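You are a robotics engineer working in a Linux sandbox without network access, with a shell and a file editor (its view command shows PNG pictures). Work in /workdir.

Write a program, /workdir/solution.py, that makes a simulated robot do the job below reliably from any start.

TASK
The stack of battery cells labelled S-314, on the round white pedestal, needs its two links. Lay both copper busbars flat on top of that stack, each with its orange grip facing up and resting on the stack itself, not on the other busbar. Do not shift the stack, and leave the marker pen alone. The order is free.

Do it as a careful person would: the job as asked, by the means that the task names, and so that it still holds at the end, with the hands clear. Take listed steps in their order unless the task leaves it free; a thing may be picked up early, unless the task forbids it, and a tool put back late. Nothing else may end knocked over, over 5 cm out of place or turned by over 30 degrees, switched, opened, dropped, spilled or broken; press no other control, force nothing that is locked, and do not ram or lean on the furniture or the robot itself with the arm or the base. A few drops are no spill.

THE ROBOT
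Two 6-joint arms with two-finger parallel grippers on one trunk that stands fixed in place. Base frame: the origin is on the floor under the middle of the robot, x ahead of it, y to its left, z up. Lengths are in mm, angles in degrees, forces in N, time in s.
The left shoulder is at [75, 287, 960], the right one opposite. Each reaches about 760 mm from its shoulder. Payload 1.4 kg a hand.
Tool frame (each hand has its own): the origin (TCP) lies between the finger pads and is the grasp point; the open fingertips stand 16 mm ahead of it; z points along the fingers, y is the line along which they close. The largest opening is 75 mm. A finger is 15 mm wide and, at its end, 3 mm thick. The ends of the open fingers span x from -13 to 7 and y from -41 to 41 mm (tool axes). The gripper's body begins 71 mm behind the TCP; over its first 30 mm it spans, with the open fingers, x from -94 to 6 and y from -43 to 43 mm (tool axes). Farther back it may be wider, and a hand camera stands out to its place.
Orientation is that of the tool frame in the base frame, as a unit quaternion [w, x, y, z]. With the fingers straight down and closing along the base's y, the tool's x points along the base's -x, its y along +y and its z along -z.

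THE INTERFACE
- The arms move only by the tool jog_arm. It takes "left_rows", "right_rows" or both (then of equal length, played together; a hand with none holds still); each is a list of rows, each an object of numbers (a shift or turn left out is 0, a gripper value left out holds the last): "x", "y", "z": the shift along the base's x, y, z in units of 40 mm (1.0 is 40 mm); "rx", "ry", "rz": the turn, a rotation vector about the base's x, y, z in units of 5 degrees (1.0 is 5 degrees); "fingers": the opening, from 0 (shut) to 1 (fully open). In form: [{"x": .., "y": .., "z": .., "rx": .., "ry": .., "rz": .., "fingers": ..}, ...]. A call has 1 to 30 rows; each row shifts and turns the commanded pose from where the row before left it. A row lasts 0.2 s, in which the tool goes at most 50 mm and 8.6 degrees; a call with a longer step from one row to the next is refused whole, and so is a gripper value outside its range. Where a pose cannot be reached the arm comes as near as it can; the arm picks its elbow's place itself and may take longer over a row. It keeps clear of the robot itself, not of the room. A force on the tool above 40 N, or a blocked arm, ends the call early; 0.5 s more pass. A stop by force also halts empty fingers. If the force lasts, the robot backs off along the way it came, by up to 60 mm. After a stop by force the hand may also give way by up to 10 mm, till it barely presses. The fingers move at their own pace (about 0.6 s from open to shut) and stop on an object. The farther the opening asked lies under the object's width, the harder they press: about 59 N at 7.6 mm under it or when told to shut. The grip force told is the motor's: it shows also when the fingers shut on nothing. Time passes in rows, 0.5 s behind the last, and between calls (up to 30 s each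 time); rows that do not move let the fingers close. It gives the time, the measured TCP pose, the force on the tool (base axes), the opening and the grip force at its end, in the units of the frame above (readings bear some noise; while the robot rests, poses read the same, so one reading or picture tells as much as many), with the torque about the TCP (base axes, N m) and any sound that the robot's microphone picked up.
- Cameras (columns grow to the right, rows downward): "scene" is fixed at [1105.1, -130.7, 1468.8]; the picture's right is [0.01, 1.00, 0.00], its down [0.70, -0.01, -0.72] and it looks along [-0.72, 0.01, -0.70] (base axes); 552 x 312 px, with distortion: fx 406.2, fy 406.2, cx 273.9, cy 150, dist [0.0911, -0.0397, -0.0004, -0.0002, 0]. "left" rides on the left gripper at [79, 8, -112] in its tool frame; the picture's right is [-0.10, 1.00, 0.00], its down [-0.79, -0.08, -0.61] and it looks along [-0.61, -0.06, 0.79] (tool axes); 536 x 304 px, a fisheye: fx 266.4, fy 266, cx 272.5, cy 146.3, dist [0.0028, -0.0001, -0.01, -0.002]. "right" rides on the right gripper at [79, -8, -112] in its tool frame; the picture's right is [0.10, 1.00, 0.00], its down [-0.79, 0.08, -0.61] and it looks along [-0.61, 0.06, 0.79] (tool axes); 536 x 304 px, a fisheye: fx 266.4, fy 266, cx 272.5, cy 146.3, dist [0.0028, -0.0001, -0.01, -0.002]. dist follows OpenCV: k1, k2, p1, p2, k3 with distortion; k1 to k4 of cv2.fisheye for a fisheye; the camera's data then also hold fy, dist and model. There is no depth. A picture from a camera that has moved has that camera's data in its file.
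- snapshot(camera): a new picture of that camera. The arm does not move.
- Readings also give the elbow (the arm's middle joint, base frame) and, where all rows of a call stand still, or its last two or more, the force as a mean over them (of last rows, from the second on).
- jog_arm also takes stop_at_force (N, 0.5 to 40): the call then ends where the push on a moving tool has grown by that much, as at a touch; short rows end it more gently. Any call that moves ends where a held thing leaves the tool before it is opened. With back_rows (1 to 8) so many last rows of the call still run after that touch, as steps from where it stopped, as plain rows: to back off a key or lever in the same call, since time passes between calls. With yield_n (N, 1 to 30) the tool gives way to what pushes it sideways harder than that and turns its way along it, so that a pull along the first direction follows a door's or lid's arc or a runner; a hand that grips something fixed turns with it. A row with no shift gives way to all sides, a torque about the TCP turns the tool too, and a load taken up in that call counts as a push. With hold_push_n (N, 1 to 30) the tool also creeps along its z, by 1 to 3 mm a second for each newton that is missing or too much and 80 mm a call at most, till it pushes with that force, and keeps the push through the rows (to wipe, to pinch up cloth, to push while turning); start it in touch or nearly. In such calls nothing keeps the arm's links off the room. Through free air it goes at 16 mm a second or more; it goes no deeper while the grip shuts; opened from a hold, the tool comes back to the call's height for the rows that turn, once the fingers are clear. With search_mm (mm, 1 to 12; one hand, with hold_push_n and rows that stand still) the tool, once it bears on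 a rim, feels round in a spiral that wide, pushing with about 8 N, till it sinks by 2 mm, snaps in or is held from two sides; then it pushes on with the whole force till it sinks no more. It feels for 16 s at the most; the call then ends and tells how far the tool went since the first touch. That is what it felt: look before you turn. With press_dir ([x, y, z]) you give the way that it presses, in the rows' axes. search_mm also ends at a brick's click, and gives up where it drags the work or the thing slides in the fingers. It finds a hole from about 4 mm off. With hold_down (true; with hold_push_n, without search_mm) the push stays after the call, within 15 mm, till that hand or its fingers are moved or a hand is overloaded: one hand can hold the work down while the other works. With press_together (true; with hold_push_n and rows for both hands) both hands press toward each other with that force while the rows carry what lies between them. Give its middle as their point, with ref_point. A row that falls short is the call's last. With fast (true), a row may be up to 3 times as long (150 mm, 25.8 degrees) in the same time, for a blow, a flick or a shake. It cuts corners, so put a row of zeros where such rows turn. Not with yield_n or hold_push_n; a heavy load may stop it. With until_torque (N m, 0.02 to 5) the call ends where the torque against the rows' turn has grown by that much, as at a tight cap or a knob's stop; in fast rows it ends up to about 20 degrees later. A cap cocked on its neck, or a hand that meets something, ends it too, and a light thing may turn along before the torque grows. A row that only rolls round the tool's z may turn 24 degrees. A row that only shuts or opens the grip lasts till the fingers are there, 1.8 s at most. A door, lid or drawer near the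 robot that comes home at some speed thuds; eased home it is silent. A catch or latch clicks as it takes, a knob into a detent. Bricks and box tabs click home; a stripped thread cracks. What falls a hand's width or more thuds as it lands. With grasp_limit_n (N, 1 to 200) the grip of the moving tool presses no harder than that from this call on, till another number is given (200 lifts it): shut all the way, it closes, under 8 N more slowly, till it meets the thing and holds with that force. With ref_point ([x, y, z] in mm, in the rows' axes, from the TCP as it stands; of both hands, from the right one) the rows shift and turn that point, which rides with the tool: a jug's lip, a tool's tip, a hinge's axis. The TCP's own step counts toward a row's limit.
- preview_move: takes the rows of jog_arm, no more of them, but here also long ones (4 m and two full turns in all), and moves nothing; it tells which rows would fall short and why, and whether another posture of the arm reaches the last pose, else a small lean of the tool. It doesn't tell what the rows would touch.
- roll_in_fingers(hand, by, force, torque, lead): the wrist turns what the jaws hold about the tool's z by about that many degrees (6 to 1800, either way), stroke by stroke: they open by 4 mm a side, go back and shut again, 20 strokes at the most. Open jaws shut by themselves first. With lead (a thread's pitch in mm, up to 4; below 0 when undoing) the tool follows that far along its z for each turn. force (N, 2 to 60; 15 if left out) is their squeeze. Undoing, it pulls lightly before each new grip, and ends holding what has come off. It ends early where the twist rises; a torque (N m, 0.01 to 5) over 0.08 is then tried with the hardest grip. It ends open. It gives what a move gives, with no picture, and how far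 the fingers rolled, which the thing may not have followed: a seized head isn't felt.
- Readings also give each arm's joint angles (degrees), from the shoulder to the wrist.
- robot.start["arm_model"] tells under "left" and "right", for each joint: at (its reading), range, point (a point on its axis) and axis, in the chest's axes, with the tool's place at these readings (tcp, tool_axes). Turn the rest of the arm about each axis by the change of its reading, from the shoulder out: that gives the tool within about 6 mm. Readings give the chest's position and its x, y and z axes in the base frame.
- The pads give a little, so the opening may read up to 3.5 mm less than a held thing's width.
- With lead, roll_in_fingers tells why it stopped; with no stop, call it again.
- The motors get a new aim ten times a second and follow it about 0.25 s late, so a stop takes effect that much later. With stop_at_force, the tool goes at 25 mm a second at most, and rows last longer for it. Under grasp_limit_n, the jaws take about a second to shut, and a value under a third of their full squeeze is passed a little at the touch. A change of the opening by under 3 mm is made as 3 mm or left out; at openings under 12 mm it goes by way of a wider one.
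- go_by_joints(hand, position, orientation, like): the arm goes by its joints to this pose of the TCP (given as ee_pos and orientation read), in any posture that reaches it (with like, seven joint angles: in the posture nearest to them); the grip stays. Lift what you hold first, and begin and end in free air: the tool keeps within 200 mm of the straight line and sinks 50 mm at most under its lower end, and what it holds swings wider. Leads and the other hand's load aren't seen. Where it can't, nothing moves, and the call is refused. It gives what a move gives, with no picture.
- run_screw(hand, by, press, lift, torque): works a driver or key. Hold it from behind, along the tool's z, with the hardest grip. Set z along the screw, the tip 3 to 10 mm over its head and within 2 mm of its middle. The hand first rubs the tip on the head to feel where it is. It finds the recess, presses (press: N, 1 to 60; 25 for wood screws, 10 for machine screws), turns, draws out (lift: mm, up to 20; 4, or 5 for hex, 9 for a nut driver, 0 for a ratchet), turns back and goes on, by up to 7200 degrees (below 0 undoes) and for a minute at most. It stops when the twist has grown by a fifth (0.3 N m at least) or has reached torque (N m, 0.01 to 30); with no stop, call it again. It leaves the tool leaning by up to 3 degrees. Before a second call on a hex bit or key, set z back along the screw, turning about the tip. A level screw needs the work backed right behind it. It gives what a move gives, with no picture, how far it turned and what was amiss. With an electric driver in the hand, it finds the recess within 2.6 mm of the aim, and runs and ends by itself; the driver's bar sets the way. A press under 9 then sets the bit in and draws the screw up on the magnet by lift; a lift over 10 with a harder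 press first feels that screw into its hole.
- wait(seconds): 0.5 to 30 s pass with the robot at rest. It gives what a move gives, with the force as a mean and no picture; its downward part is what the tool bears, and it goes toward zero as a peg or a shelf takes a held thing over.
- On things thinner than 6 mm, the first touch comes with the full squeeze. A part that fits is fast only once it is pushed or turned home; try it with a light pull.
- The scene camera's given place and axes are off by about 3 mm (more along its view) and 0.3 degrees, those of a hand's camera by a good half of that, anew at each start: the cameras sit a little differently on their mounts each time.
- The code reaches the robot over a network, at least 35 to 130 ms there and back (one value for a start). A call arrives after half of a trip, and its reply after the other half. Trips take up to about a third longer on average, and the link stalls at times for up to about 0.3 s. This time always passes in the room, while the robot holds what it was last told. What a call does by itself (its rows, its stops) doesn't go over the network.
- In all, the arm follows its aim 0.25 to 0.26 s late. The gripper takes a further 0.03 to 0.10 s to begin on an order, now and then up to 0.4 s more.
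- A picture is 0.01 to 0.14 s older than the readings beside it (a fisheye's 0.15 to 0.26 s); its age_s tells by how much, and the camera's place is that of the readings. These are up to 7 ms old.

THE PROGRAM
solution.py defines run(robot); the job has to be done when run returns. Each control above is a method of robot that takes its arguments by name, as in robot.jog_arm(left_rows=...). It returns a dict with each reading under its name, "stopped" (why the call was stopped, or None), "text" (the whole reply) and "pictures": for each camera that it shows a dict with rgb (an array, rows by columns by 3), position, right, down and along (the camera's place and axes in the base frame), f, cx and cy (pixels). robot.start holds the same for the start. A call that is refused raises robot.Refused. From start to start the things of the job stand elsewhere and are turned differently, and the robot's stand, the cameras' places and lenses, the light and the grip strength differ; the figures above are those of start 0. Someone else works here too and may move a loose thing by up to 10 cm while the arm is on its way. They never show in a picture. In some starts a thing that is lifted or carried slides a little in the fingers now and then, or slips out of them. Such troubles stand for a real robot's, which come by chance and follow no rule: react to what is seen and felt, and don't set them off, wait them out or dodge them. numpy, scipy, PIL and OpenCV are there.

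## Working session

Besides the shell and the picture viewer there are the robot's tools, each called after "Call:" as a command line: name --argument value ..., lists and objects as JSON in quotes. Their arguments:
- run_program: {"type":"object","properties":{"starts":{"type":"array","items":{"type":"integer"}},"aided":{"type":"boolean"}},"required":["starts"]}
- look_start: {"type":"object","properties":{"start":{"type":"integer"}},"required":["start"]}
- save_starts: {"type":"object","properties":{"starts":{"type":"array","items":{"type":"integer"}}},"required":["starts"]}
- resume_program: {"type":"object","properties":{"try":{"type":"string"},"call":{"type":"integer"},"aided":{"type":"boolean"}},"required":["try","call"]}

Start 0 reads:
time: 0.0
left_ee_pos: [254.4, 102.0, 1022.1]
left_orientation: [0.003, 0.001, 1.0, 0.0]
left_contact_force: [-0.7, 0.3, 0.0]
left_ft_torque: [0.0, -0.02, -0.02]
left_gripper_width: 75.0
left_grip_force: 0.0
left_joint angles: [39.9, 8.8, 0.0, 85.5, 85.5, 90.2, 39.7]
left_elbow: [105.9, 261.0, 1221.0]
right_ee_pos: [250.4, -472.3, 1021.0]
right_orientation: [-0.002, 0.001, 1.0, -0.005]
right_contact_force: [-0.7, -0.5, -0.7]
right_ft_torque: [-0.02, -0.01, 0.01]
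right_gripper_width: 75.0
right_grip_force: 0.1
right_joint angles: [-36.0, 4.5, 0.0, 90.7, 84.6, 90.6, -35.9]
right_elbow: [93.1, -324.1, 1223.2]
chest position: [0.1, 0.1, 960.0]
chest axes: [[1.0, 0.0, 0.0], [0.0, 1.0, 0.0], [0.0, 0.0, 1.0]]
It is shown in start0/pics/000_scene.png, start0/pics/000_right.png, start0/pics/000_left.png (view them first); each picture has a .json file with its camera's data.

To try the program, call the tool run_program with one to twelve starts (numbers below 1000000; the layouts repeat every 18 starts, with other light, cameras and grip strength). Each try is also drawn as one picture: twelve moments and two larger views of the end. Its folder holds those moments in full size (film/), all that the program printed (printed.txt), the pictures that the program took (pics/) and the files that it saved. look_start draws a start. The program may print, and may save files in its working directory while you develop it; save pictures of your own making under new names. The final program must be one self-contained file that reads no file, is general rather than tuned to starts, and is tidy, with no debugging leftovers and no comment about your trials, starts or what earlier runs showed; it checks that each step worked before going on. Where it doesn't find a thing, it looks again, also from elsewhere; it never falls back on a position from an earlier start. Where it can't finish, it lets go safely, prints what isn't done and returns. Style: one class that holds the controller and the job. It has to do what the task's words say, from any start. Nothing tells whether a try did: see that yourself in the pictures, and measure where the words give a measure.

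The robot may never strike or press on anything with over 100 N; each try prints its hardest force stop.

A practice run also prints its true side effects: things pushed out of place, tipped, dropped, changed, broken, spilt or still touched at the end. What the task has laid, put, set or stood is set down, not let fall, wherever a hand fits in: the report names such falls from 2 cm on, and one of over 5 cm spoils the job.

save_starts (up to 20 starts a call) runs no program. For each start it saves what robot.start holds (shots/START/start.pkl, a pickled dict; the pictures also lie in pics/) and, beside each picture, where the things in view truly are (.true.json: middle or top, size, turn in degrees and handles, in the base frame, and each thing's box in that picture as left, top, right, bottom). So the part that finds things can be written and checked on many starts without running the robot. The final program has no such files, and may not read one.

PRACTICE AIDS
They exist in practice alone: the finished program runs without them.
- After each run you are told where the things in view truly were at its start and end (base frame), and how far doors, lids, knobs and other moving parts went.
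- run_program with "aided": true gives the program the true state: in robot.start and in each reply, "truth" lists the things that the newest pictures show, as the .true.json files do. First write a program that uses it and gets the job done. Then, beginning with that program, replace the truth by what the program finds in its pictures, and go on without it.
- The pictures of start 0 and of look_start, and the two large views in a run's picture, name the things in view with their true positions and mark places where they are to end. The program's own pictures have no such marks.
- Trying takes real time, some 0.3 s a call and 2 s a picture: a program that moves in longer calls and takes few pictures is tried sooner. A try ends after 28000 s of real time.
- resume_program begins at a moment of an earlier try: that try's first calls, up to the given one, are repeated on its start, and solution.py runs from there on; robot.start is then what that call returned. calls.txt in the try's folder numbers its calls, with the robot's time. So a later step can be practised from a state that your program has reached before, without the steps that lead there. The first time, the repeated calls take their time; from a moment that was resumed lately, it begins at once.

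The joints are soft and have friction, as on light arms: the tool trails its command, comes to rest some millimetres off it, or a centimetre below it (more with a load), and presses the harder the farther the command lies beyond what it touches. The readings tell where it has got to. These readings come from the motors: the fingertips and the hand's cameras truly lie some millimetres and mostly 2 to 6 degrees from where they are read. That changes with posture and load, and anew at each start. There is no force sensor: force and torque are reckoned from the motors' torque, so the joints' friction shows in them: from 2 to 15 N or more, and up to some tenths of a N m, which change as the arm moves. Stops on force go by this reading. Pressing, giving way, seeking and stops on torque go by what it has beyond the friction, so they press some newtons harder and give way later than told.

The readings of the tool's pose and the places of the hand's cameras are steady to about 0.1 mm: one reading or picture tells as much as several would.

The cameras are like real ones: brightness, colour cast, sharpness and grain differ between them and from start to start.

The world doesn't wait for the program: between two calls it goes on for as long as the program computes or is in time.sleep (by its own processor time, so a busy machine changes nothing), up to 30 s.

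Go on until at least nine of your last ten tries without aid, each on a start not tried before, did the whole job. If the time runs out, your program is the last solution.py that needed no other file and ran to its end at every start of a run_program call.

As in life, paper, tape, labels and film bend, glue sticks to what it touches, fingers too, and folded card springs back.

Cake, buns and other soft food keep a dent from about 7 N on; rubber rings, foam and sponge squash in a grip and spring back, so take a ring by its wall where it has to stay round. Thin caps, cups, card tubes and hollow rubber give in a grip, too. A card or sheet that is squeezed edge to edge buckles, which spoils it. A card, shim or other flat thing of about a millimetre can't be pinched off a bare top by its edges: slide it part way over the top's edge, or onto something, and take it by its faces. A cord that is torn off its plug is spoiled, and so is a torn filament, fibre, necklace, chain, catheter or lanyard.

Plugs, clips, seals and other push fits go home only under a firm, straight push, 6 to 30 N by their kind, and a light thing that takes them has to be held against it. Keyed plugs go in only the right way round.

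```bash
cd /workdir; ls -laR . | head -50; cat start0/pics/*.json; python3 -V; nproc; free -g; pip list 2>/dev/null
```

```text
.:
total 16
drwxr-xr-x  4 agent agent 4096 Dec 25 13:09 .
drwxr-xr-x 22 root  root  4096 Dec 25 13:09 ..
drwxr-xr-x  2 agent agent 4096 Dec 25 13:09 pics
drwxr-xr-x  3 agent agent 4096 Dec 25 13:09 start0

./pics:
total 8
drwxr-xr-x 2 agent agent 4096 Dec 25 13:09 .
drwxr-xr-x 4 agent agent 4096 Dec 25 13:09 ..

./start0:
total 12
drwxr-xr-x 3 agent agent 4096 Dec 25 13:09 .
drwxr-xr-x 4 agent agent 4096 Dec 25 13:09 ..
drwxr-xr-x 2 agent agent 4096 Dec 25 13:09 pics

./start0/pics:
total 740
drwxr-xr-x 2 agent agent   4096 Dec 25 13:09 .
drwxr-xr-x 3 agent agent   4096 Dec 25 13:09 ..
-rw-r--r-- 1 agent agent    272 Jan  1  1970 000_left.json
-rw-r--r-- 1 agent agent 249346 Jan  1  1970 000_left.png
-rw-r--r-- 1 agent agent    273 Jan  1  1970 000_right.json
-rw-r--r-- 1 agent agent 219780 Jan  1  1970 000_right.png
-rw-r--r-- 1 agent agent    274 Jan  1  1970 000_scene.json
-rw-r--r-- 1 agent agent 265115 Jan  1  1970 000_scene.png
{"position": [175.6, 109.0, 1135.4], "right": [0.0988, 0.9951, 0.0016], "down": [0.7827, -0.0787, 0.6174], "along": [0.6145, -0.0597, -0.7867], "f": 266.4, "cx": 272.5, "cy": 146.3, "fy": 266.0, "dist": [0.0028, -0.0001, -0.01, -0.002], "model": "fisheye", "age_s": 0.214}{"position": [172.0, -478.5, 1131.3], "right": [-0.0976, 0.9952, -0.0101], "down": [0.7878, 0.0835, 0.6103], "along": [0.6082, 0.0517, -0.7922], "f": 266.4, "cx": 272.5, "cy": 146.3, "fy": 266.0, "dist": [0.0028, -0.0001, -0.01, -0.002], "model": "fisheye", "age_s": 0.197}{"position": [1105.1, -130.7, 1468.8], "right": [0.0094, 1.0, 0.0], "down": [0.6971, -0.0065, -0.7169], "along": [-0.7169, 0.0067, -0.6971], "f": 406.2, "cx": 273.9, "cy": 150.0,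 "fy": 406.2, "dist": [0.0911, -0.0397, -0.0004, -0.0002, 0], "model": "radial", "age_s": 0.071}Python 3.13.15
2
               total        used        free      shared  buff/cache   available
Mem:               3           0           3           0           0           3
Swap:              0           0           0
```

View /workdir/start0/pics/000_scene.png

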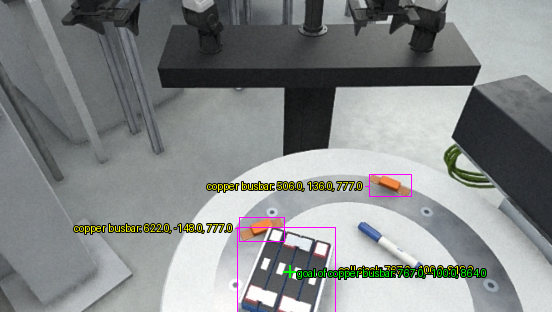

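View /workdir/start0/pics/000_right.png

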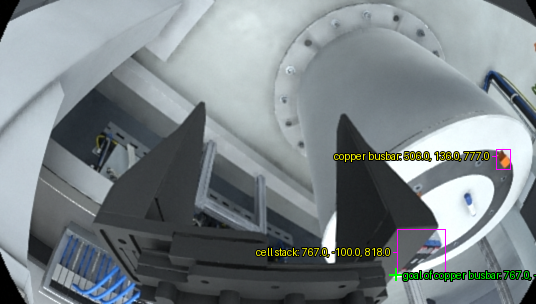

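View /workdir/start0/pics/000_left.png

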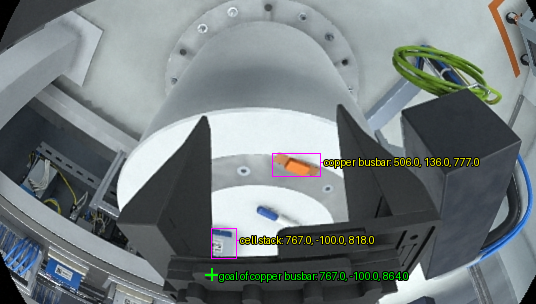

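Call:
save_starts --starts '[0,1,2,3,4,5,6,7,8,9,10,11,12,13,14,15,16,17]'

```text
shots/0: start.pkl, pics/000_scene.true.json, pics/000_right.true.json, pics/000_left.true.json
shots/1: start.pkl, pics/000_scene.true.json, pics/000_right.true.json, pics/000_left.true.json
shots/2: start.pkl, pics/000_scene.true.json, pics/000_right.true.json, pics/000_left.true.json
shots/3: start.pkl, pics/000_scene.true.json, pics/000_right.true.json, pics/000_left.true.json
shots/4: start.pkl, pics/000_scene.true.json, pics/000_right.true.json, pics/000_left.true.json
shots/5: start.pkl, pics/000_scene.true.json, pics/000_right.true.json, pics/000_left.true.json
shots/6: start.pkl, pics/000_scene.true.json, pics/000_right.true.json, pics/000_left.true.json
shots/7: start.pkl, pics/000_scene.true.json, pics/000_right.true.json, pics/000_left.true.json
shots/8: start.pkl, pics/000_scene.true.json, pics/000_right.true.json, pics/000_left.true.json
shots/9: start.pkl, pics/000_scene.true.json, pics/000_right.true.json, pics/000_left.true.json
shots/10: start.pkl, pics/000_scene.true.json, pics/000_right.true.json, pics/000_left.true.json
shots/11: start.pkl, pics/000_scene.true.json, pics/000_right.true.json, pics/000_left.true.json
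shots/12: start.pkl, pics/000_scene.true.json, pics/000_right.true.json, pics/000_left.true.json
shots/13: start.pkl, pics/000_scene.true.json, pics/000_right.true.json, pics/000_left.true.json
shots/14: start.pkl, pics/000_scene.true.json, pics/000_right.true.json, pics/000_left.true.json
shots/15: start.pkl, pics/000_scene.true.json, pics/000_right.true.json, pics/000_left.true.json
shots/16: start.pkl, pics/000_scene.true.json, pics/000_right.true.json, pics/000_left.true.json
shots/17: start.pkl, pics/000_scene.true.json, pics/000_right.true.json, pics/000_left.true.json
```

```bash
cd /workdir; ls -R shots/0; cat shots/0/pics/*.true.json; python3 -c "
import pickle
d=pickle.load(open('shots/0/start.pkl','rb'))
for k,v in d.items():
    if k=='pictures':
        for c,p in v.items(): print(c,{a:(b if a!='rgb' else b.shape) for a,b in p.items()})
    else: print(k,':',repr(v))
"; python3 -c "import cv2,scipy,numpy,PIL;print(cv2.__version__,scipy.__version__,numpy.__version__,PIL.__version__)"; python3 -c "import matplotlib"
```

```text
shots/0:
pics
start.pkl

shots/0/pics:
000_left.json
000_left.png
000_left.true.json
000_right.json
000_right.png
000_right.true.json
000_scene.json
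000_scene.png
000_scene.true.json
{"time_s": 0.0, "things": [{"name": "copper busbar", "centre": [622.0, -148.0, 777.0], "size": [90.0, 25.0, 14.0], "yaw": 113.0, "tilt": 0, "foot_top_z": [770.0, 784.0]}, {"name": "cell stack", "centre": [767.0, -100.0, 818.0], "size": [150.0, 120.0, 96.0], "yaw": 161.0, "tilt": 0, "foot_top_z": [770.0, 866.0], "box": [211, 228, 236, 258]}, {"name": "copper busbar", "centre": [506.0, 136.0, 777.0], "size": [90.0, 25.0, 14.0], "yaw": 58.0, "tilt": 0, "foot_top_z": [770.0, 784.0], "box": [272, 153, 320, 176]}]}{"time_s": 0.0, "things": [{"name": "copper busbar", "centre": [622.0, -148.0, 777.0], "size": [90.0, 25.0, 14.0], "yaw": 113.0, "tilt": 0, "foot_top_z": [770.0, 784.0]}, {"name": "cell stack", "centre": [767.0, -100.0, 818.0], "size": [150.0, 120.0, 96.0], "yaw": 161.0, "tilt": 0, "foot_top_z": [770.0, 866.0], "box": [397, 229, 445, 275]}, {"name": "copper busbar", "centre": [506.0, 136.0, 777.0], "size": [90.0, 25.0, 14.0], "yaw": 58.0, "tilt": 0, "foot_top_z": [770.0, 784.0], "box": [496, 149, 510, 169]}]}{"time_s": 0.0, "things": [{"name": "copper busbar", "centre": [622.0, -148.0, 777.0], "size": [90.0, 25.0, 14.0], "yaw": 113.0, "tilt": 0, "foot_top_z": [770.0, 784.0], "box": [239, 217, 284, 241]}, {"name": "cell stack", "centre": [767.0, -100.0, 818.0], "size": [150.0, 120.0, 96.0], "yaw": 161.0, "tilt": 0, "foot_top_z": [770.0, 866.0], "box": [237, 227, 335, 313]}, {"name": "copper busbar", "centre": [506.0, 136.0, 777.0], "size": [90.0, 25.0, 14.0], "yaw": 58.0, "tilt": 0, "foot_top_z": [770.0, 784.0], "box": [369, 174, 411, 196]}]}stopped : None
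text : 'time: 0.0\nleft_ee_pos: [254.4, 102.0, 1022.1]\nleft_orientation: [0.003, 0.001, 1.0, 0.0]\nleft_contact_force: [-0.7, 0.3, 0.0]\nleft_ft_torque: [0.0, -0.02, -0.02]\nleft_gripper_width: 75.0\nleft_grip_force: 0.0\nleft_joint angles: [39.9, 8.8, 0.0, 85.5, 85.5, 90.2, 39.7]\nleft_elbow: [105.9, 261.0, 1221.0]\nright_ee_pos: [250.4, -472.3, 1021.0]\nright_orientation: [-0.002, 0.001, 1.0, -0.005]\nright_contact_force: [-0.7, -0.5, -0.7]\nright_ft_torque: [-0.02, -0.01, 0.01]\nright_gripper_width: 75.0\nright_grip_force: 0.1\nright_joint angles: [-36.0, 4.5, 0.0, 90.7, 84.6, 90.6, -35.9]\nright_elbow: [93.1, -324.1, 1223.2]\nchest position: [0.1, 0.1, 960.0]\nchest axes: [[1.0, 0.0, 0.0], [0.0, 1.0, 0.0], [0.0, 0.0, 1.0]]'
time : 0.0
left_ee_pos : [254.4, 102.0, 1022.1]
left_orientation : [0.003, 0.001, 1.0, 0.0]
left_contact_force : [-0.7, 0.3, 0.0]
left_ft_torque : [0.0, -0.02, -0.02]
left_gripper_width : 75.0
left_grip_force : 0.0
left_joint angles : [39.9, 8.8, 0.0, 85.5, 85.5, 90.2, 39.7]
left_elbow : [105.9, 261.0, 1221.0]
right_ee_pos : [250.4, -472.3, 1021.0]
right_orientation : [-0.002, 0.001, 1.0, -0.005]
right_contact_force : [-0.7, -0.5, -0.7]
right_ft_torque : [-0.02, -0.01, 0.01]
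right_gripper_width : 75.0
right_grip_force : 0.1
right_joint angles : [-36.0, 4.5, 0.0, 90.7, 84.6, 90.6, -35.9]
right_elbow : [93.1, -324.1, 1223.2]
chest position : [0.1, 0.1, 960.0]
chest axes : [[1.0, 0.0, 0.0], [0.0, 1.0, 0.0], [0.0, 0.0, 1.0]]
scene {'position': array([1105.1, -130.7, 1468.8]), 'right': array([0.0094, 1.    , 0.    ]), 'down': array([ 0.6971, -0.0065, -0.7169]), 'along': array([-0.7169,  0.0067, -0.6971]), 'f': 406.2, 'cx': 273.9, 'cy': 150.0, 'fy': 406.2, 'dist': array([ 0.0911, -0.0397, -0.0004, -0.0002,  0.    ]), 'model': 'radial', 'age_s': 0.071, 'rgb': (312, 552, 3)}
right {'position': array([ 172. , -478.5, 1131.3]), 'right': array([-0.0976,  0.9952, -0.0101]), 'down': array([0.7878, 0.0835, 0.6103]), 'along': array([ 0.6082,  0.0517, -0.7922]), 'f': 266.4, 'cx': 272.5, 'cy': 146.3, 'fy': 266.0, 'dist': array([ 0.0028, -0.0001, -0.01  , -0.002 ]), 'model': 'fisheye', 'age_s': 0.197, 'rgb': (304, 536, 3)}
left {'position': array([ 175.6,  109. , 1135.4]), 'right': array([0.0988, 0.9951, 0.0016]), 'down': array([ 0.7827, -0.0787,  0.6174]), 'along': array([ 0.6145, -0.0597, -0.7867]), 'f': 266.4, 'cx': 272.5, 'cy': 146.3, 'fy': 266.0, 'dist': array([ 0.0028, -0.0001, -0.01  , -0.002 ]), 'model': 'fisheye', 'age_s': 0.214, 'rgb': (304, 536, 3)}
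arm_model : {'left': {'at': [39.88, 8.76, 0.0, 85.49, 85.54, 90.23, 39.74], 'range': [[-148.0, 173.0], [-88.0, 118.0], [0.0, 0.0], [2.0, 175.0], [-88.0, 88.0], [2.0, 178.0], [-118.0, 118.0]], 'point': [[60.0, 300.0, -40.9], [75.3, 287.2, 0.0], [75.3, 287.2, 0.0], [106.2, 261.4, 260.9], [297.1, 101.9, 302.6], [327.6, 76.4, 228.7], [297.5, 101.7, 193.3]], 'axis': [[0.0, 0.0, -1.0], [0.6412, 0.7674, 0.0], [0.0, 0.0, 0.0], [0.6412, 0.7674, 0.0], [0.6412, 0.7674, 0.0], [0.7674, -0.6412, 0.0036], [-0.0054, -0.0008, 1.0]], 'slides': [False, False, False, False, False, False, False], 'tcp': [254.2, 102.0, 62.1], 'tool_axes': [[-1.0, 0.0025, -0.0054], [0.0025, 1.0, 0.0008], [0.0054, 0.0008, -1.0]]}, 'right': {'at': [-35.96, 4.46, 0.0, 90.67, 84.64, 90.58, -35.88], 'range': [[-148.0, 173.0], [-88.0, 118.0], [0.0, 0.0], [2.0, 175.0], [-88.0, 88.0], [2.0, 178.0], [-118.0, 118.0]], 'point': [[60.0, -300.0, -40.9], [76.2, -311.7, 0.0], [76.2, -311.7, 0.0], [92.8, -323.8, 263.2], [294.7, -470.2, 301.1], [326.9, -493.6, 227.2], [294.8, -470.8, 191.8]], 'axis': [[0.0, 0.0, 1.0], [0.5872, 0.8095, 0.0], [0.0, 0.0, 0.0], [0.5872, 0.8095, 0.0], [0.5872, 0.8095, 0.0], [-0.8095, 0.5872, -0.0041], [-0.0027, -0.0106, -0.9999]], 'slides': [False, False, False, False, False, False, False], 'tcp': [250.5, -472.1, 60.9], 'tool_axes': [[-1.0, 0.0013, 0.0027], [0.0013, 0.9999, -0.0106], [-0.0027, -0.0106, -0.9999]]}}
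4.12.0 1.16.1 2.3.5 12.3.0Traceback (most recent call last):
  File "<string>", line 1, in <module>
    import matplotlib
ModuleNotFoundError: No module named 'matplotlib'
```

```bash
cd /workdir; python3 -c "
import pickle,json,numpy as np,cv2
ims=[]
for s in range(18):
    d=pickle.load(open(f'shots/{s}/start.pkl','rb'))
    t=json.load(open(f'shots/{s}/pics/000_scene.true.json'))
    print(s,d['left_ee_pos'],d['right_ee_pos'],d['chest position'],d['pictures']['scene']['position'],d['pictures']['scene']['along'],d['pictures']['scene']['f'])
    for x in t['things']: print('    ',x)
    im=d['pictures']['scene']['rgb'][:,:,::-1].copy()
    cv2.putText(im,str(s),(5,20),0,0.7,(0,0,255),2)
    ims.append(im)
for k in range(2):
    cv2.imwrite(f'm{k}.png',np.vstack([np.hstack(ims[k*9+i*3:k*9+i*3+3]) for i in range(3)]))
"
```

```text
0 [254.4, 102.0, 1022.1] [250.4, -472.3, 1021.0] [0.1, 0.1, 960.0] [1105.1 -130.7 1468.8] [-0.7169  0.0067 -0.6971] 406.2
     {'name': 'copper busbar', 'centre': [622.0, -148.0, 777.0], 'size': [90.0, 25.0, 14.0], 'yaw': 113.0, 'tilt': 0, 'foot_top_z': [770.0, 784.0], 'box': [239, 217, 284, 241]}
     {'name': 'cell stack', 'centre': [767.0, -100.0, 818.0], 'size': [150.0, 120.0, 96.0], 'yaw': 161.0, 'tilt': 0, 'foot_top_z': [770.0, 866.0], 'box': [237, 227, 335, 313]}
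     {'name': 'copper busbar', 'centre': [506.0, 136.0, 777.0], 'size': [90.0, 25.0, 14.0], 'yaw': 58.0, 'tilt': 0, 'foot_top_z': [770.0, 784.0], 'box': [369, 174, 411, 196]}
1 [248.4, 474.8, 1019.6] [264.9, -64.5, 1022.3] [0.1, 0.1, 960.1] [ 884.8  672.3 1924.3] [-0.3049 -0.524  -0.7953] 424.4
     {'name': 'copper busbar', 'centre': [535.0, 85.0, 777.0], 'size': [90.0, 25.0, 14.0], 'yaw': -168.0, 'tilt': 0, 'foot_top_z': [770.0, 784.0], 'box': [262, 189, 288, 211]}
     {'name': 'cell stack', 'centre': [650.0, -110.0, 818.0], 'size': [150.0, 120.0, 96.0], 'yaw': 56.0, 'tilt': 0, 'foot_top_z': [770.0, 866.0], 'box': [188, 135, 235, 190]}
     {'name': 'copper busbar', 'centre': [593.0, 160.0, 777.0], 'size': [90.0, 25.0, 14.0], 'yaw': -15.0, 'tilt': 0, 'foot_top_z': [770.0, 784.0], 'box': [256, 220, 287, 234]}
2 [301.3, 145.2, 1022.4] [266.8, -454.7, 1019.1] [0.0, -0.0, 959.8] [1040.8  228.3 1415. ] [-0.7046 -0.3248 -0.6309] 396.3
     {'name': 'copper busbar', 'centre': [483.0, -42.0, 777.0], 'size': [90.0, 25.0, 14.0], 'yaw': 127.0, 'tilt': 0, 'foot_top_z': [770.0, 784.0], 'box': [246, 189, 288, 205]}
     {'name': 'cell stack', 'centre': [692.0, -13.0, 818.0], 'size': [150.0, 120.0, 96.0], 'yaw': 99.0, 'tilt': 0, 'foot_top_z': [770.0, 866.0], 'box': [172, 214, 281, 314]}
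     {'name': 'copper busbar', 'centre': [559.0, 112.0, 777.0], 'size': [90.0, 25.0, 14.0], 'yaw': 170.0, 'tilt': 0, 'foot_top_z': [770.0, 784.0], 'box': [304, 230, 337, 267]}
     {'name': 'marker pen', 'centre': [667.0, 181.0, 779.0], 'size': [135.0, 20.0, 18.0], 'yaw': -135.0, 'tilt': 0, 'foot_top_z': [770.0, 788.0], 'box': [317, 272, 346, 313]}
3 [256.3, 96.2, 1022.5] [301.5, -141.5, 1022.3] [0.2, -0.1, 960.0] [1221.  -216.  1387.9] [-0.8121  0.087  -0.577 ] 424.4
     {'name': 'copper busbar', 'centre': [491.0, -65.0, 777.0], 'size': [90.0, 25.0, 14.0], 'yaw': 124.0, 'tilt': 0, 'foot_top_z': [770.0, 784.0], 'box': [289, 170, 324, 191]}
     {'name': 'cell stack', 'centre': [790.0, -177.0, 818.0], 'size': [150.0, 120.0, 96.0], 'yaw': -176.0, 'tilt': 0, 'foot_top_z': [770.0, 866.0], 'box': [227, 225, 320, 313]}
     {'name': 'copper busbar', 'centre': [469.0, 33.0, 777.0], 'size': [90.0, 25.0, 14.0], 'yaw': -131.0, 'tilt': 0, 'foot_top_z': [770.0, 784.0], 'box': [327, 162, 367, 181]}
4 [257.3, 87.9, 1022.8] [286.4, -169.5, 1022.3] [0.2, 0.1, 960.0] [1161.5  -53.8 1449.6] [-0.7327 -0.0565 -0.6782] 403.5
     {'name': 'copper busbar', 'centre': [655.0, -211.0, 777.0], 'size': [90.0, 25.0, 14.0], 'yaw': -141.0, 'tilt': 0, 'foot_top_z': [770.0, 784.0], 'box': [201, 205, 229, 235]}
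     {'name': 'cell stack', 'centre': [808.0, -135.0, 818.0], 'size': [150.0, 120.0, 96.0], 'yaw': 45.0, 'tilt': 0, 'foot_top_z': [770.0, 866.0], 'box': [184, 221, 297, 313]}
     {'name': 'copper busbar', 'centre': [579.0, -5.0, 777.0], 'size': [90.0, 25.0, 14.0], 'yaw': 84.0, 'tilt': 0, 'foot_top_z': [770.0, 784.0], 'box': [294, 191, 336, 207]}
5 [290.4, 160.6, 1021.7] [258.3, -89.6, 1021.9] [0.1, 0.2, 959.9] [1046.2  239.8 1490.3] [-0.6208 -0.3041 -0.7226] 392.1
     {'name': 'copper busbar', 'centre': [670.0, 50.0, 777.0], 'size': [90.0, 25.0, 14.0], 'yaw': 23.0, 'tilt': 0, 'foot_top_z': [770.0, 784.0], 'box': [267, 225, 280, 266]}
     {'name': 'cell stack', 'centre': [786.0, -48.0, 818.0], 'size': [150.0, 120.0, 96.0], 'yaw': -134.0, 'tilt': 0, 'foot_top_z': [770.0, 866.0], 'box': [154, 208, 242, 314]}
     {'name': 'copper busbar', 'centre': [508.0, 44.0, 777.0], 'size': [90.0, 25.0, 14.0], 'yaw': -121.0, 'tilt': 0, 'foot_top_z': [770.0, 784.0], 'box': [288, 173, 318, 203]}
6 [297.6, 150.0, 1022.7] [300.2, -142.9, 1022.4] [-0.1, -0.1, 960.2] [ 910.6  -96.7 1560.2] [-0.5372  0.1609 -0.828 ] 382.7
     {'name': 'copper busbar', 'centre': [472.0, -37.0, 777.0], 'size': [90.0, 25.0, 14.0], 'yaw': -2.0, 'tilt': 0, 'foot_top_z': [770.0, 784.0], 'box': [238, 168, 255, 203]}
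     {'name': 'cell stack', 'centre': [692.0, -27.0, 818.0], 'size': [150.0, 120.0, 96.0], 'yaw': 27.0, 'tilt': 0, 'foot_top_z': [770.0, 866.0], 'box': [226, 214, 330, 313]}
     {'name': 'copper busbar', 'centre': [537.0, 60.0, 777.0], 'size': [90.0, 25.0, 14.0], 'yaw': 85.0, 'tilt': 0, 'foot_top_z': [770.0, 784.0], 'box': [274, 190, 314, 207]}
     {'name': 'marker pen', 'centre': [643.0, 77.0, 779.0], 'size': [135.0, 20.0, 18.0], 'yaw': -135.0, 'tilt': 0, 'foot_top_z': [770.0, 788.0], 'box': [288, 220, 349, 258]}
7 [249.8, 472.8, 1020.4] [252.7, -104.0, 1022.3] [-0.0, 0.0, 960.3] [1106.9 -201.1 1410.9] [-0.7342  0.3091 -0.6045] 412.5
     {'name': 'copper busbar', 'centre': [530.0, 72.0, 777.0], 'size': [90.0, 25.0, 14.0], 'yaw': -60.0, 'tilt': 0, 'foot_top_z': [770.0, 784.0], 'box': [271, 194, 303, 222]}
     {'name': 'cell stack', 'centre': [681.0, -62.0, 818.0], 'size': [150.0, 120.0, 96.0], 'yaw': 80.0, 'tilt': 0, 'foot_top_z': [770.0, 866.0], 'box': [205, 220, 306, 313]}
     {'name': 'copper busbar', 'centre': [596.0, 107.0, 777.0], 'size': [90.0, 25.0, 14.0], 'yaw': 158.0, 'tilt': 0, 'foot_top_z': [770.0, 784.0], 'box': [309, 208, 324, 242]}
8 [255.2, 92.7, 1022.8] [293.9, -155.6, 1022.7] [-0.2, -0.2, 960.2] [1162.1   65.3 1361.2] [-0.7955 -0.1444 -0.5885] 424.4
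     {'name': 'copper busbar', 'centre': [537.0, -99.0, 777.0], 'size': [90.0, 25.0, 14.0], 'yaw': -158.0, 'tilt': 0, 'foot_top_z': [770.0, 784.0], 'box': [242, 183, 259, 214]}
     {'name': 'cell stack', 'centre': [760.0, -70.0, 818.0], 'size': [150.0, 120.0, 96.0], 'yaw': -141.0, 'tilt': 0, 'foot_top_z': [770.0, 866.0], 'box': [177, 212, 295, 313]}
     {'name': 'copper busbar', 'centre': [624.0, 116.0, 777.0], 'size': [90.0, 25.0, 14.0], 'yaw': -135.0, 'tilt': 0, 'foot_top_z': [770.0, 784.0], 'box': [336, 226, 381, 264]}
9 [250.8, 108.1, 1022.2] [300.9, -140.7, 1022.4] [-0.0, -0.0, 960.0] [1109.4 -290.8 1357.8] [-0.7395  0.3406 -0.5806] 424.4
     {'name': 'copper busbar', 'centre': [569.0, 57.0, 777.0], 'size': [90.0, 25.0, 14.0], 'yaw': 53.0, 'tilt': 0, 'foot_top_z': [770.0, 784.0], 'box': [298, 197, 345, 214]}
     {'name': 'cell stack', 'centre': [713.0, -107.0, 818.0], 'size': [150.0, 120.0, 96.0], 'yaw': 65.0, 'tilt': 0, 'foot_top_z': [770.0, 866.0], 'box': [224, 226, 333, 313]}
     {'name': 'copper busbar', 'centre': [549.0, 156.0, 777.0], 'size': [90.0, 25.0, 14.0], 'yaw': -78.0, 'tilt': 0, 'foot_top_z': [770.0, 784.0], 'box': [338, 176, 376, 199]}
10 [263.0, 69.4, 1023.3] [293.1, -158.3, 1023.2] [0.0, -0.0, 959.9] [1002.4   31.  1536.3] [-0.6004 -0.19   -0.7768] 424.4
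     {'name': 'copper busbar', 'centre': [659.0, -18.0, 777.0], 'size': [90.0, 25.0, 14.0], 'yaw': -165.0, 'tilt': 0, 'foot_top_z': [770.0, 784.0], 'box': [296, 239, 310, 285]}
     {'name': 'cell stack', 'centre': [685.0, -225.0, 818.0], 'size': [150.0, 120.0, 96.0], 'yaw': 37.0, 'tilt': 0, 'foot_top_z': [770.0, 866.0], 'box': [149, 180, 237, 289]}
     {'name': 'copper busbar', 'centre': [579.0, 47.0, 777.0], 'size': [90.0, 25.0, 14.0], 'yaw': -101.0, 'tilt': 0, 'foot_top_z': [770.0, 784.0], 'box': [322, 220, 369, 248]}
11 [251.9, 108.1, 1022.3] [253.3, -102.6, 1022.6] [-0.1, 0.0, 960.0] [1062.5 -408.  1329.6] [-0.6998  0.4464 -0.5576] 410.6
     {'name': 'copper busbar', 'centre': [523.0, -34.0, 777.0], 'size': [90.0, 25.0, 14.0], 'yaw': 124.0, 'tilt': 0, 'foot_top_z': [770.0, 784.0], 'box': [271, 182, 298, 211]}
     {'name': 'cell stack', 'centre': [703.0, -130.0, 818.0], 'size': [150.0, 120.0, 96.0], 'yaw': 110.0, 'tilt': 0, 'foot_top_z': [770.0, 866.0], 'box': [237, 198, 356, 313]}
     {'name': 'copper busbar', 'centre': [491.0, 100.0, 777.0], 'size': [90.0, 25.0, 14.0], 'yaw': -150.0, 'tilt': 0, 'foot_top_z': [770.0, 784.0], 'box': [306, 158, 346, 175]}
12 [263.5, 74.2, 1022.8] [321.5, -228.1, 1022.3] [-0.1, 0.1, 959.9] [1072.1 -377.3 1512.3] [-0.5908  0.2982 -0.7497] 346.2
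     {'name': 'copper busbar', 'centre': [658.0, -218.0, 777.0], 'size': [90.0, 25.0, 14.0], 'yaw': -43.0, 'tilt': 0, 'foot_top_z': [770.0, 784.0], 'box': [243, 199, 263, 233]}
     {'name': 'cell stack', 'centre': [821.0, -185.0, 818.0], 'size': [150.0, 120.0, 96.0], 'yaw': -110.0, 'tilt': 0, 'foot_top_z': [770.0, 866.0], 'box': [261, 221, 346, 302]}
     {'name': 'copper busbar', 'centre': [540.0, -32.0, 777.0], 'size': [90.0, 25.0, 14.0], 'yaw': 160.0, 'tilt': 0, 'foot_top_z': [770.0, 784.0], 'box': [290, 144, 303, 170]}
13 [289.0, 166.7, 1022.5] [251.4, -109.7, 1022.0] [-0.1, 0.1, 959.8] [1007.9  465.7 1342.8] [-0.5944 -0.5822 -0.5547] 424.4
     {'name': 'copper busbar', 'centre': [552.0, -15.0, 777.0], 'size': [90.0, 25.0, 14.0], 'yaw': -1.0, 'tilt': 0, 'foot_top_z': [770.0, 784.0], 'box': [243, 191, 282, 217]}
     {'name': 'cell stack', 'centre': [781.0, -27.0, 818.0], 'size': [150.0, 120.0, 96.0], 'yaw': 20.0, 'tilt': 0, 'foot_top_z': [770.0, 866.0], 'box': [93, 190, 216, 310]}
     {'name': 'copper busbar', 'centre': [513.0, 144.0, 777.0], 'size': [90.0, 25.0, 14.0], 'yaw': -105.0, 'tilt': 0, 'foot_top_z': [770.0, 784.0], 'box': [317, 216, 356, 251]}
14 [300.8, 145.0, 1022.6] [285.9, -171.1, 1021.9] [0.0, 0.0, 959.9] [1062.8   91.7 1424.1] [-0.7252 -0.2103 -0.6557] 424.4
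     {'name': 'copper busbar', 'centre': [610.0, -61.0, 777.0], 'size': [90.0, 25.0, 14.0], 'yaw': -125.0, 'tilt': 0, 'foot_top_z': [770.0, 784.0], 'box': [246, 228, 285, 267]}
     {'name': 'cell stack', 'centre': [704.0, -149.0, 818.0], 'size': [150.0, 120.0, 96.0], 'yaw': 54.0, 'tilt': 0, 'foot_top_z': [770.0, 866.0], 'box': [137, 203, 253, 314]}
     {'name': 'copper busbar', 'centre': [550.0, 115.0, 777.0], 'size': [90.0, 25.0, 14.0], 'yaw': 118.0, 'tilt': 0, 'foot_top_z': [770.0, 784.0], 'box': [339, 233, 390, 253]}
15 [258.8, 88.9, 1022.1] [300.2, -152.5, 1025.6] [-0.0, -0.1, 959.9] [1080.5  -51.6 1410.9] [-0.7762 -0.056  -0.628 ] 424.4
     {'name': 'copper busbar', 'centre': [509.0, -71.0, 777.0], 'size': [90.0, 25.0, 14.0], 'yaw': -100.0, 'tilt': 0, 'foot_top_z': [770.0, 784.0], 'box': [262, 210, 308, 228]}
     {'name': 'cell stack', 'centre': [678.0, -141.0, 818.0], 'size': [150.0, 120.0, 96.0], 'yaw': 126.0, 'tilt': 0, 'foot_top_z': [770.0, 866.0], 'box': [176, 218, 297, 313]}
     {'name': 'copper busbar', 'centre': [445.0, 72.0, 777.0], 'size': [90.0, 25.0, 14.0], 'yaw': 94.0, 'tilt': 0, 'foot_top_z': [770.0, 784.0], 'box': [332, 193, 378, 205]}
16 [287.9, 171.2, 1022.1] [254.2, -101.8, 1022.2] [-0.0, -0.1, 960.1] [1099.6  132.6 1390.4] [-0.7716 -0.1128 -0.6261] 423.1
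     {'name': 'copper busbar', 'centre': [500.0, -63.0, 777.0], 'size': [90.0, 25.0, 14.0], 'yaw': -20.0, 'tilt': 0, 'foot_top_z': [770.0, 784.0], 'box': [206, 179, 239, 210]}
     {'name': 'cell stack', 'centre': [716.0, 52.0, 818.0], 'size': [150.0, 120.0, 96.0], 'yaw': -133.0, 'tilt': 0, 'foot_top_z': [770.0, 866.0], 'box': [199, 214, 322, 313]}
     {'name': 'copper busbar', 'centre': [536.0, 144.0, 777.0], 'size': [90.0, 25.0, 14.0], 'yaw': -16.0, 'tilt': 0, 'foot_top_z': [770.0, 784.0], 'box': [309, 200, 336, 237]}
17 [299.1, 144.7, 1022.8] [261.1, -75.6, 1022.8] [-0.1, 0.1, 960.1] [ 895.2 -277.2 1531. ] [-0.5051  0.3171 -0.8027] 424.4
     {'name': 'copper busbar', 'centre': [583.0, 76.0, 777.0], 'size': [90.0, 25.0, 14.0], 'yaw': -32.0, 'tilt': 0, 'foot_top_z': [770.0, 784.0], 'box': [331, 175, 345, 213]}
     {'name': 'cell stack', 'centre': [631.0, -97.0, 818.0], 'size': [150.0, 120.0, 96.0], 'yaw': -180.0, 'tilt': 0, 'foot_top_z': [770.0, 866.0], 'box': [229, 187, 334, 306]}
     {'name': 'copper busbar', 'centre': [433.0, 75.0, 777.0], 'size': [90.0, 25.0, 14.0], 'yaw': 176.0, 'tilt': 0, 'foot_top_z': [770.0, 784.0], 'box': [283, 129, 311, 161]}
     {'name': 'marker pen', 'centre': [660.0, 189.0, 779.0], 'size': [135.0, 20.0, 18.0], 'yaw': -135.0, 'tilt': 0, 'foot_top_z': [770.0, 788.0], 'box': [371, 183, 442, 205]}
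```

View /workdir/m0.png

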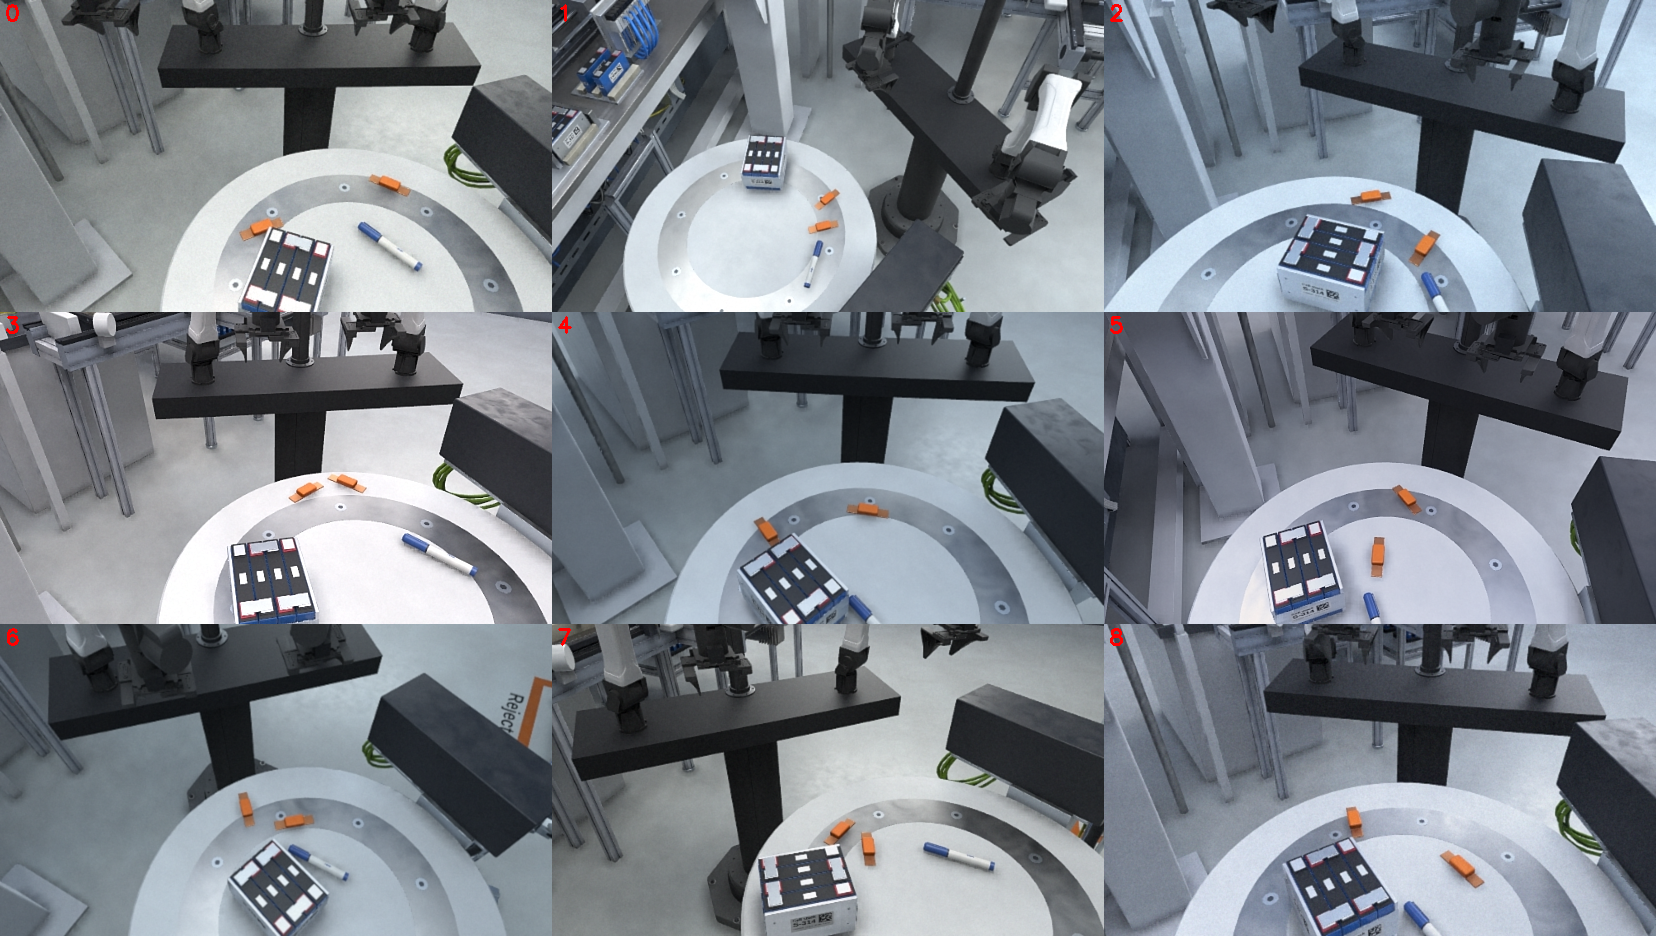

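View /workdir/m1.png

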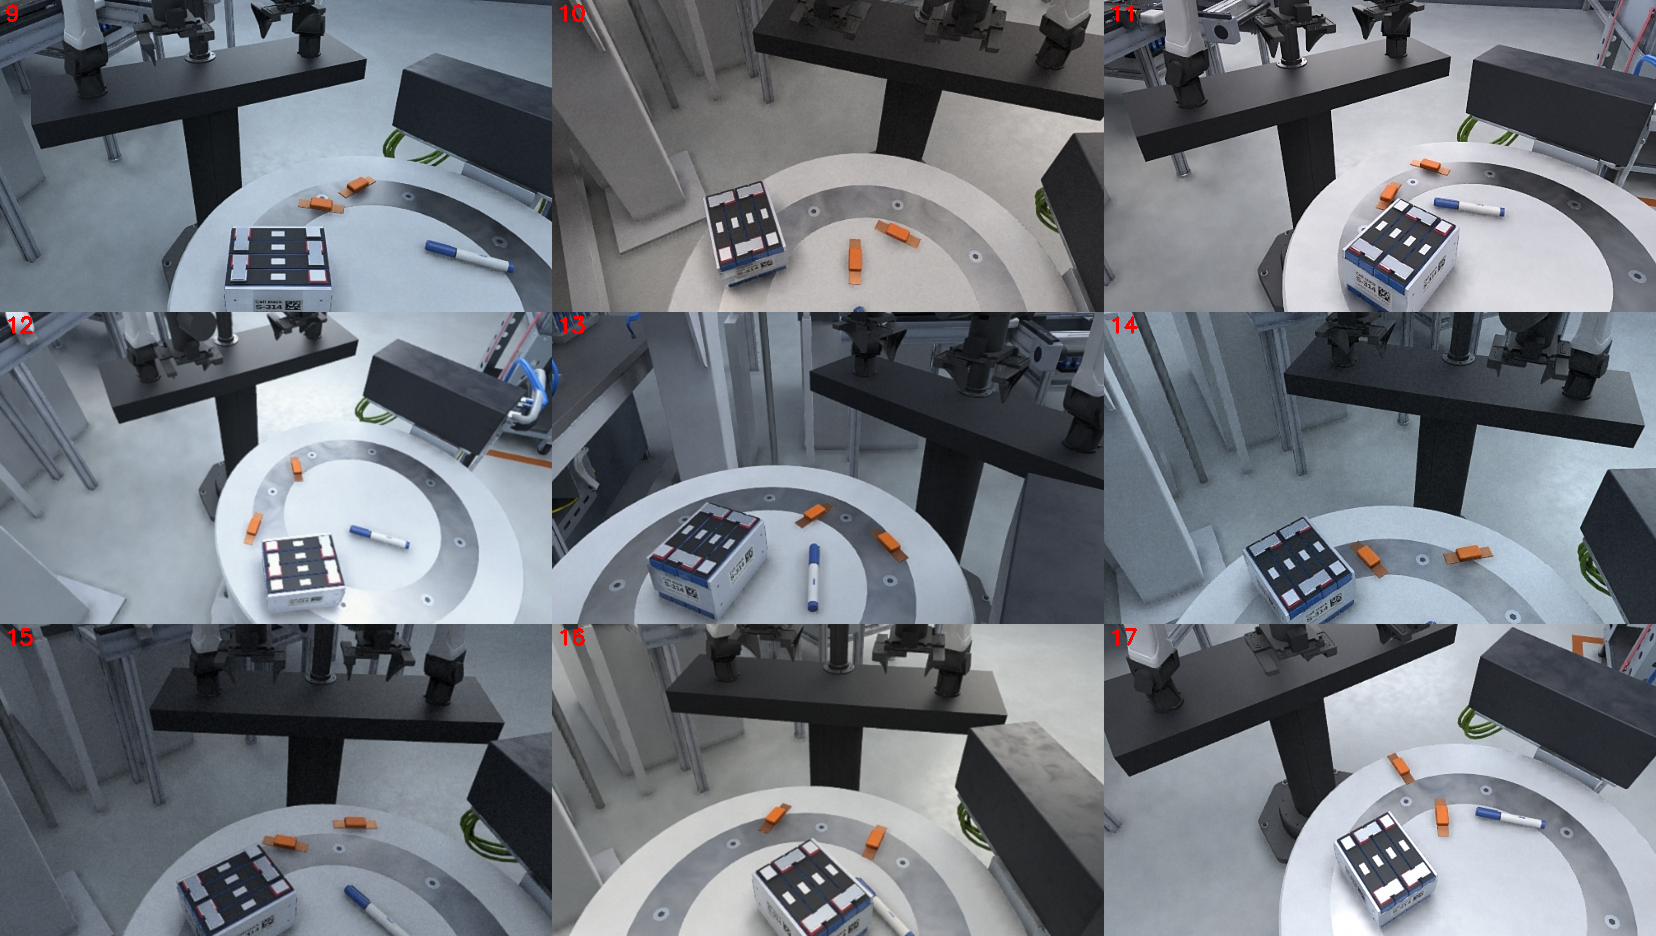

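```bash
cd /workdir; python3 -c "
import pickle,json,numpy as np,cv2
ims=[]
for s in [2,9,10,13,17,11]:
    d=pickle.load(open(f'shots/{s}/start.pkl','rb'))
    t=json.load(open(f'shots/{s}/pics/000_scene.true.json'))
    b=[x for x in t['things'] if x['name']=='cell stack'][0]['box']
    im=d['pictures']['scene']['rgb'][:,:,::-1].copy()
    x0=b[0]-10;y0=312-150
    ims.append(cv2.resize(im[y0:y0+150,x0:x0+150],None,fx=4,fy=4,interpolation=cv2.INTER_CUBIC))
cv2.imwrite(f'm0.png',np.vstack([np.hstack(ims[i*3:i*3+3]) for i in range(2)]))
ims=[]
for s in [2,9,10,13,17,11]:
    d=pickle.load(open(f'shots/{s}/start.pkl','rb'))
    ims.append(np.hstack([d['pictures'][c]['rgb'][:,:,::-1] for c in ('left','right')]))
cv2.imwrite('m1.png',np.vstack(ims[:4]))
"
```

```text
(no output)
```

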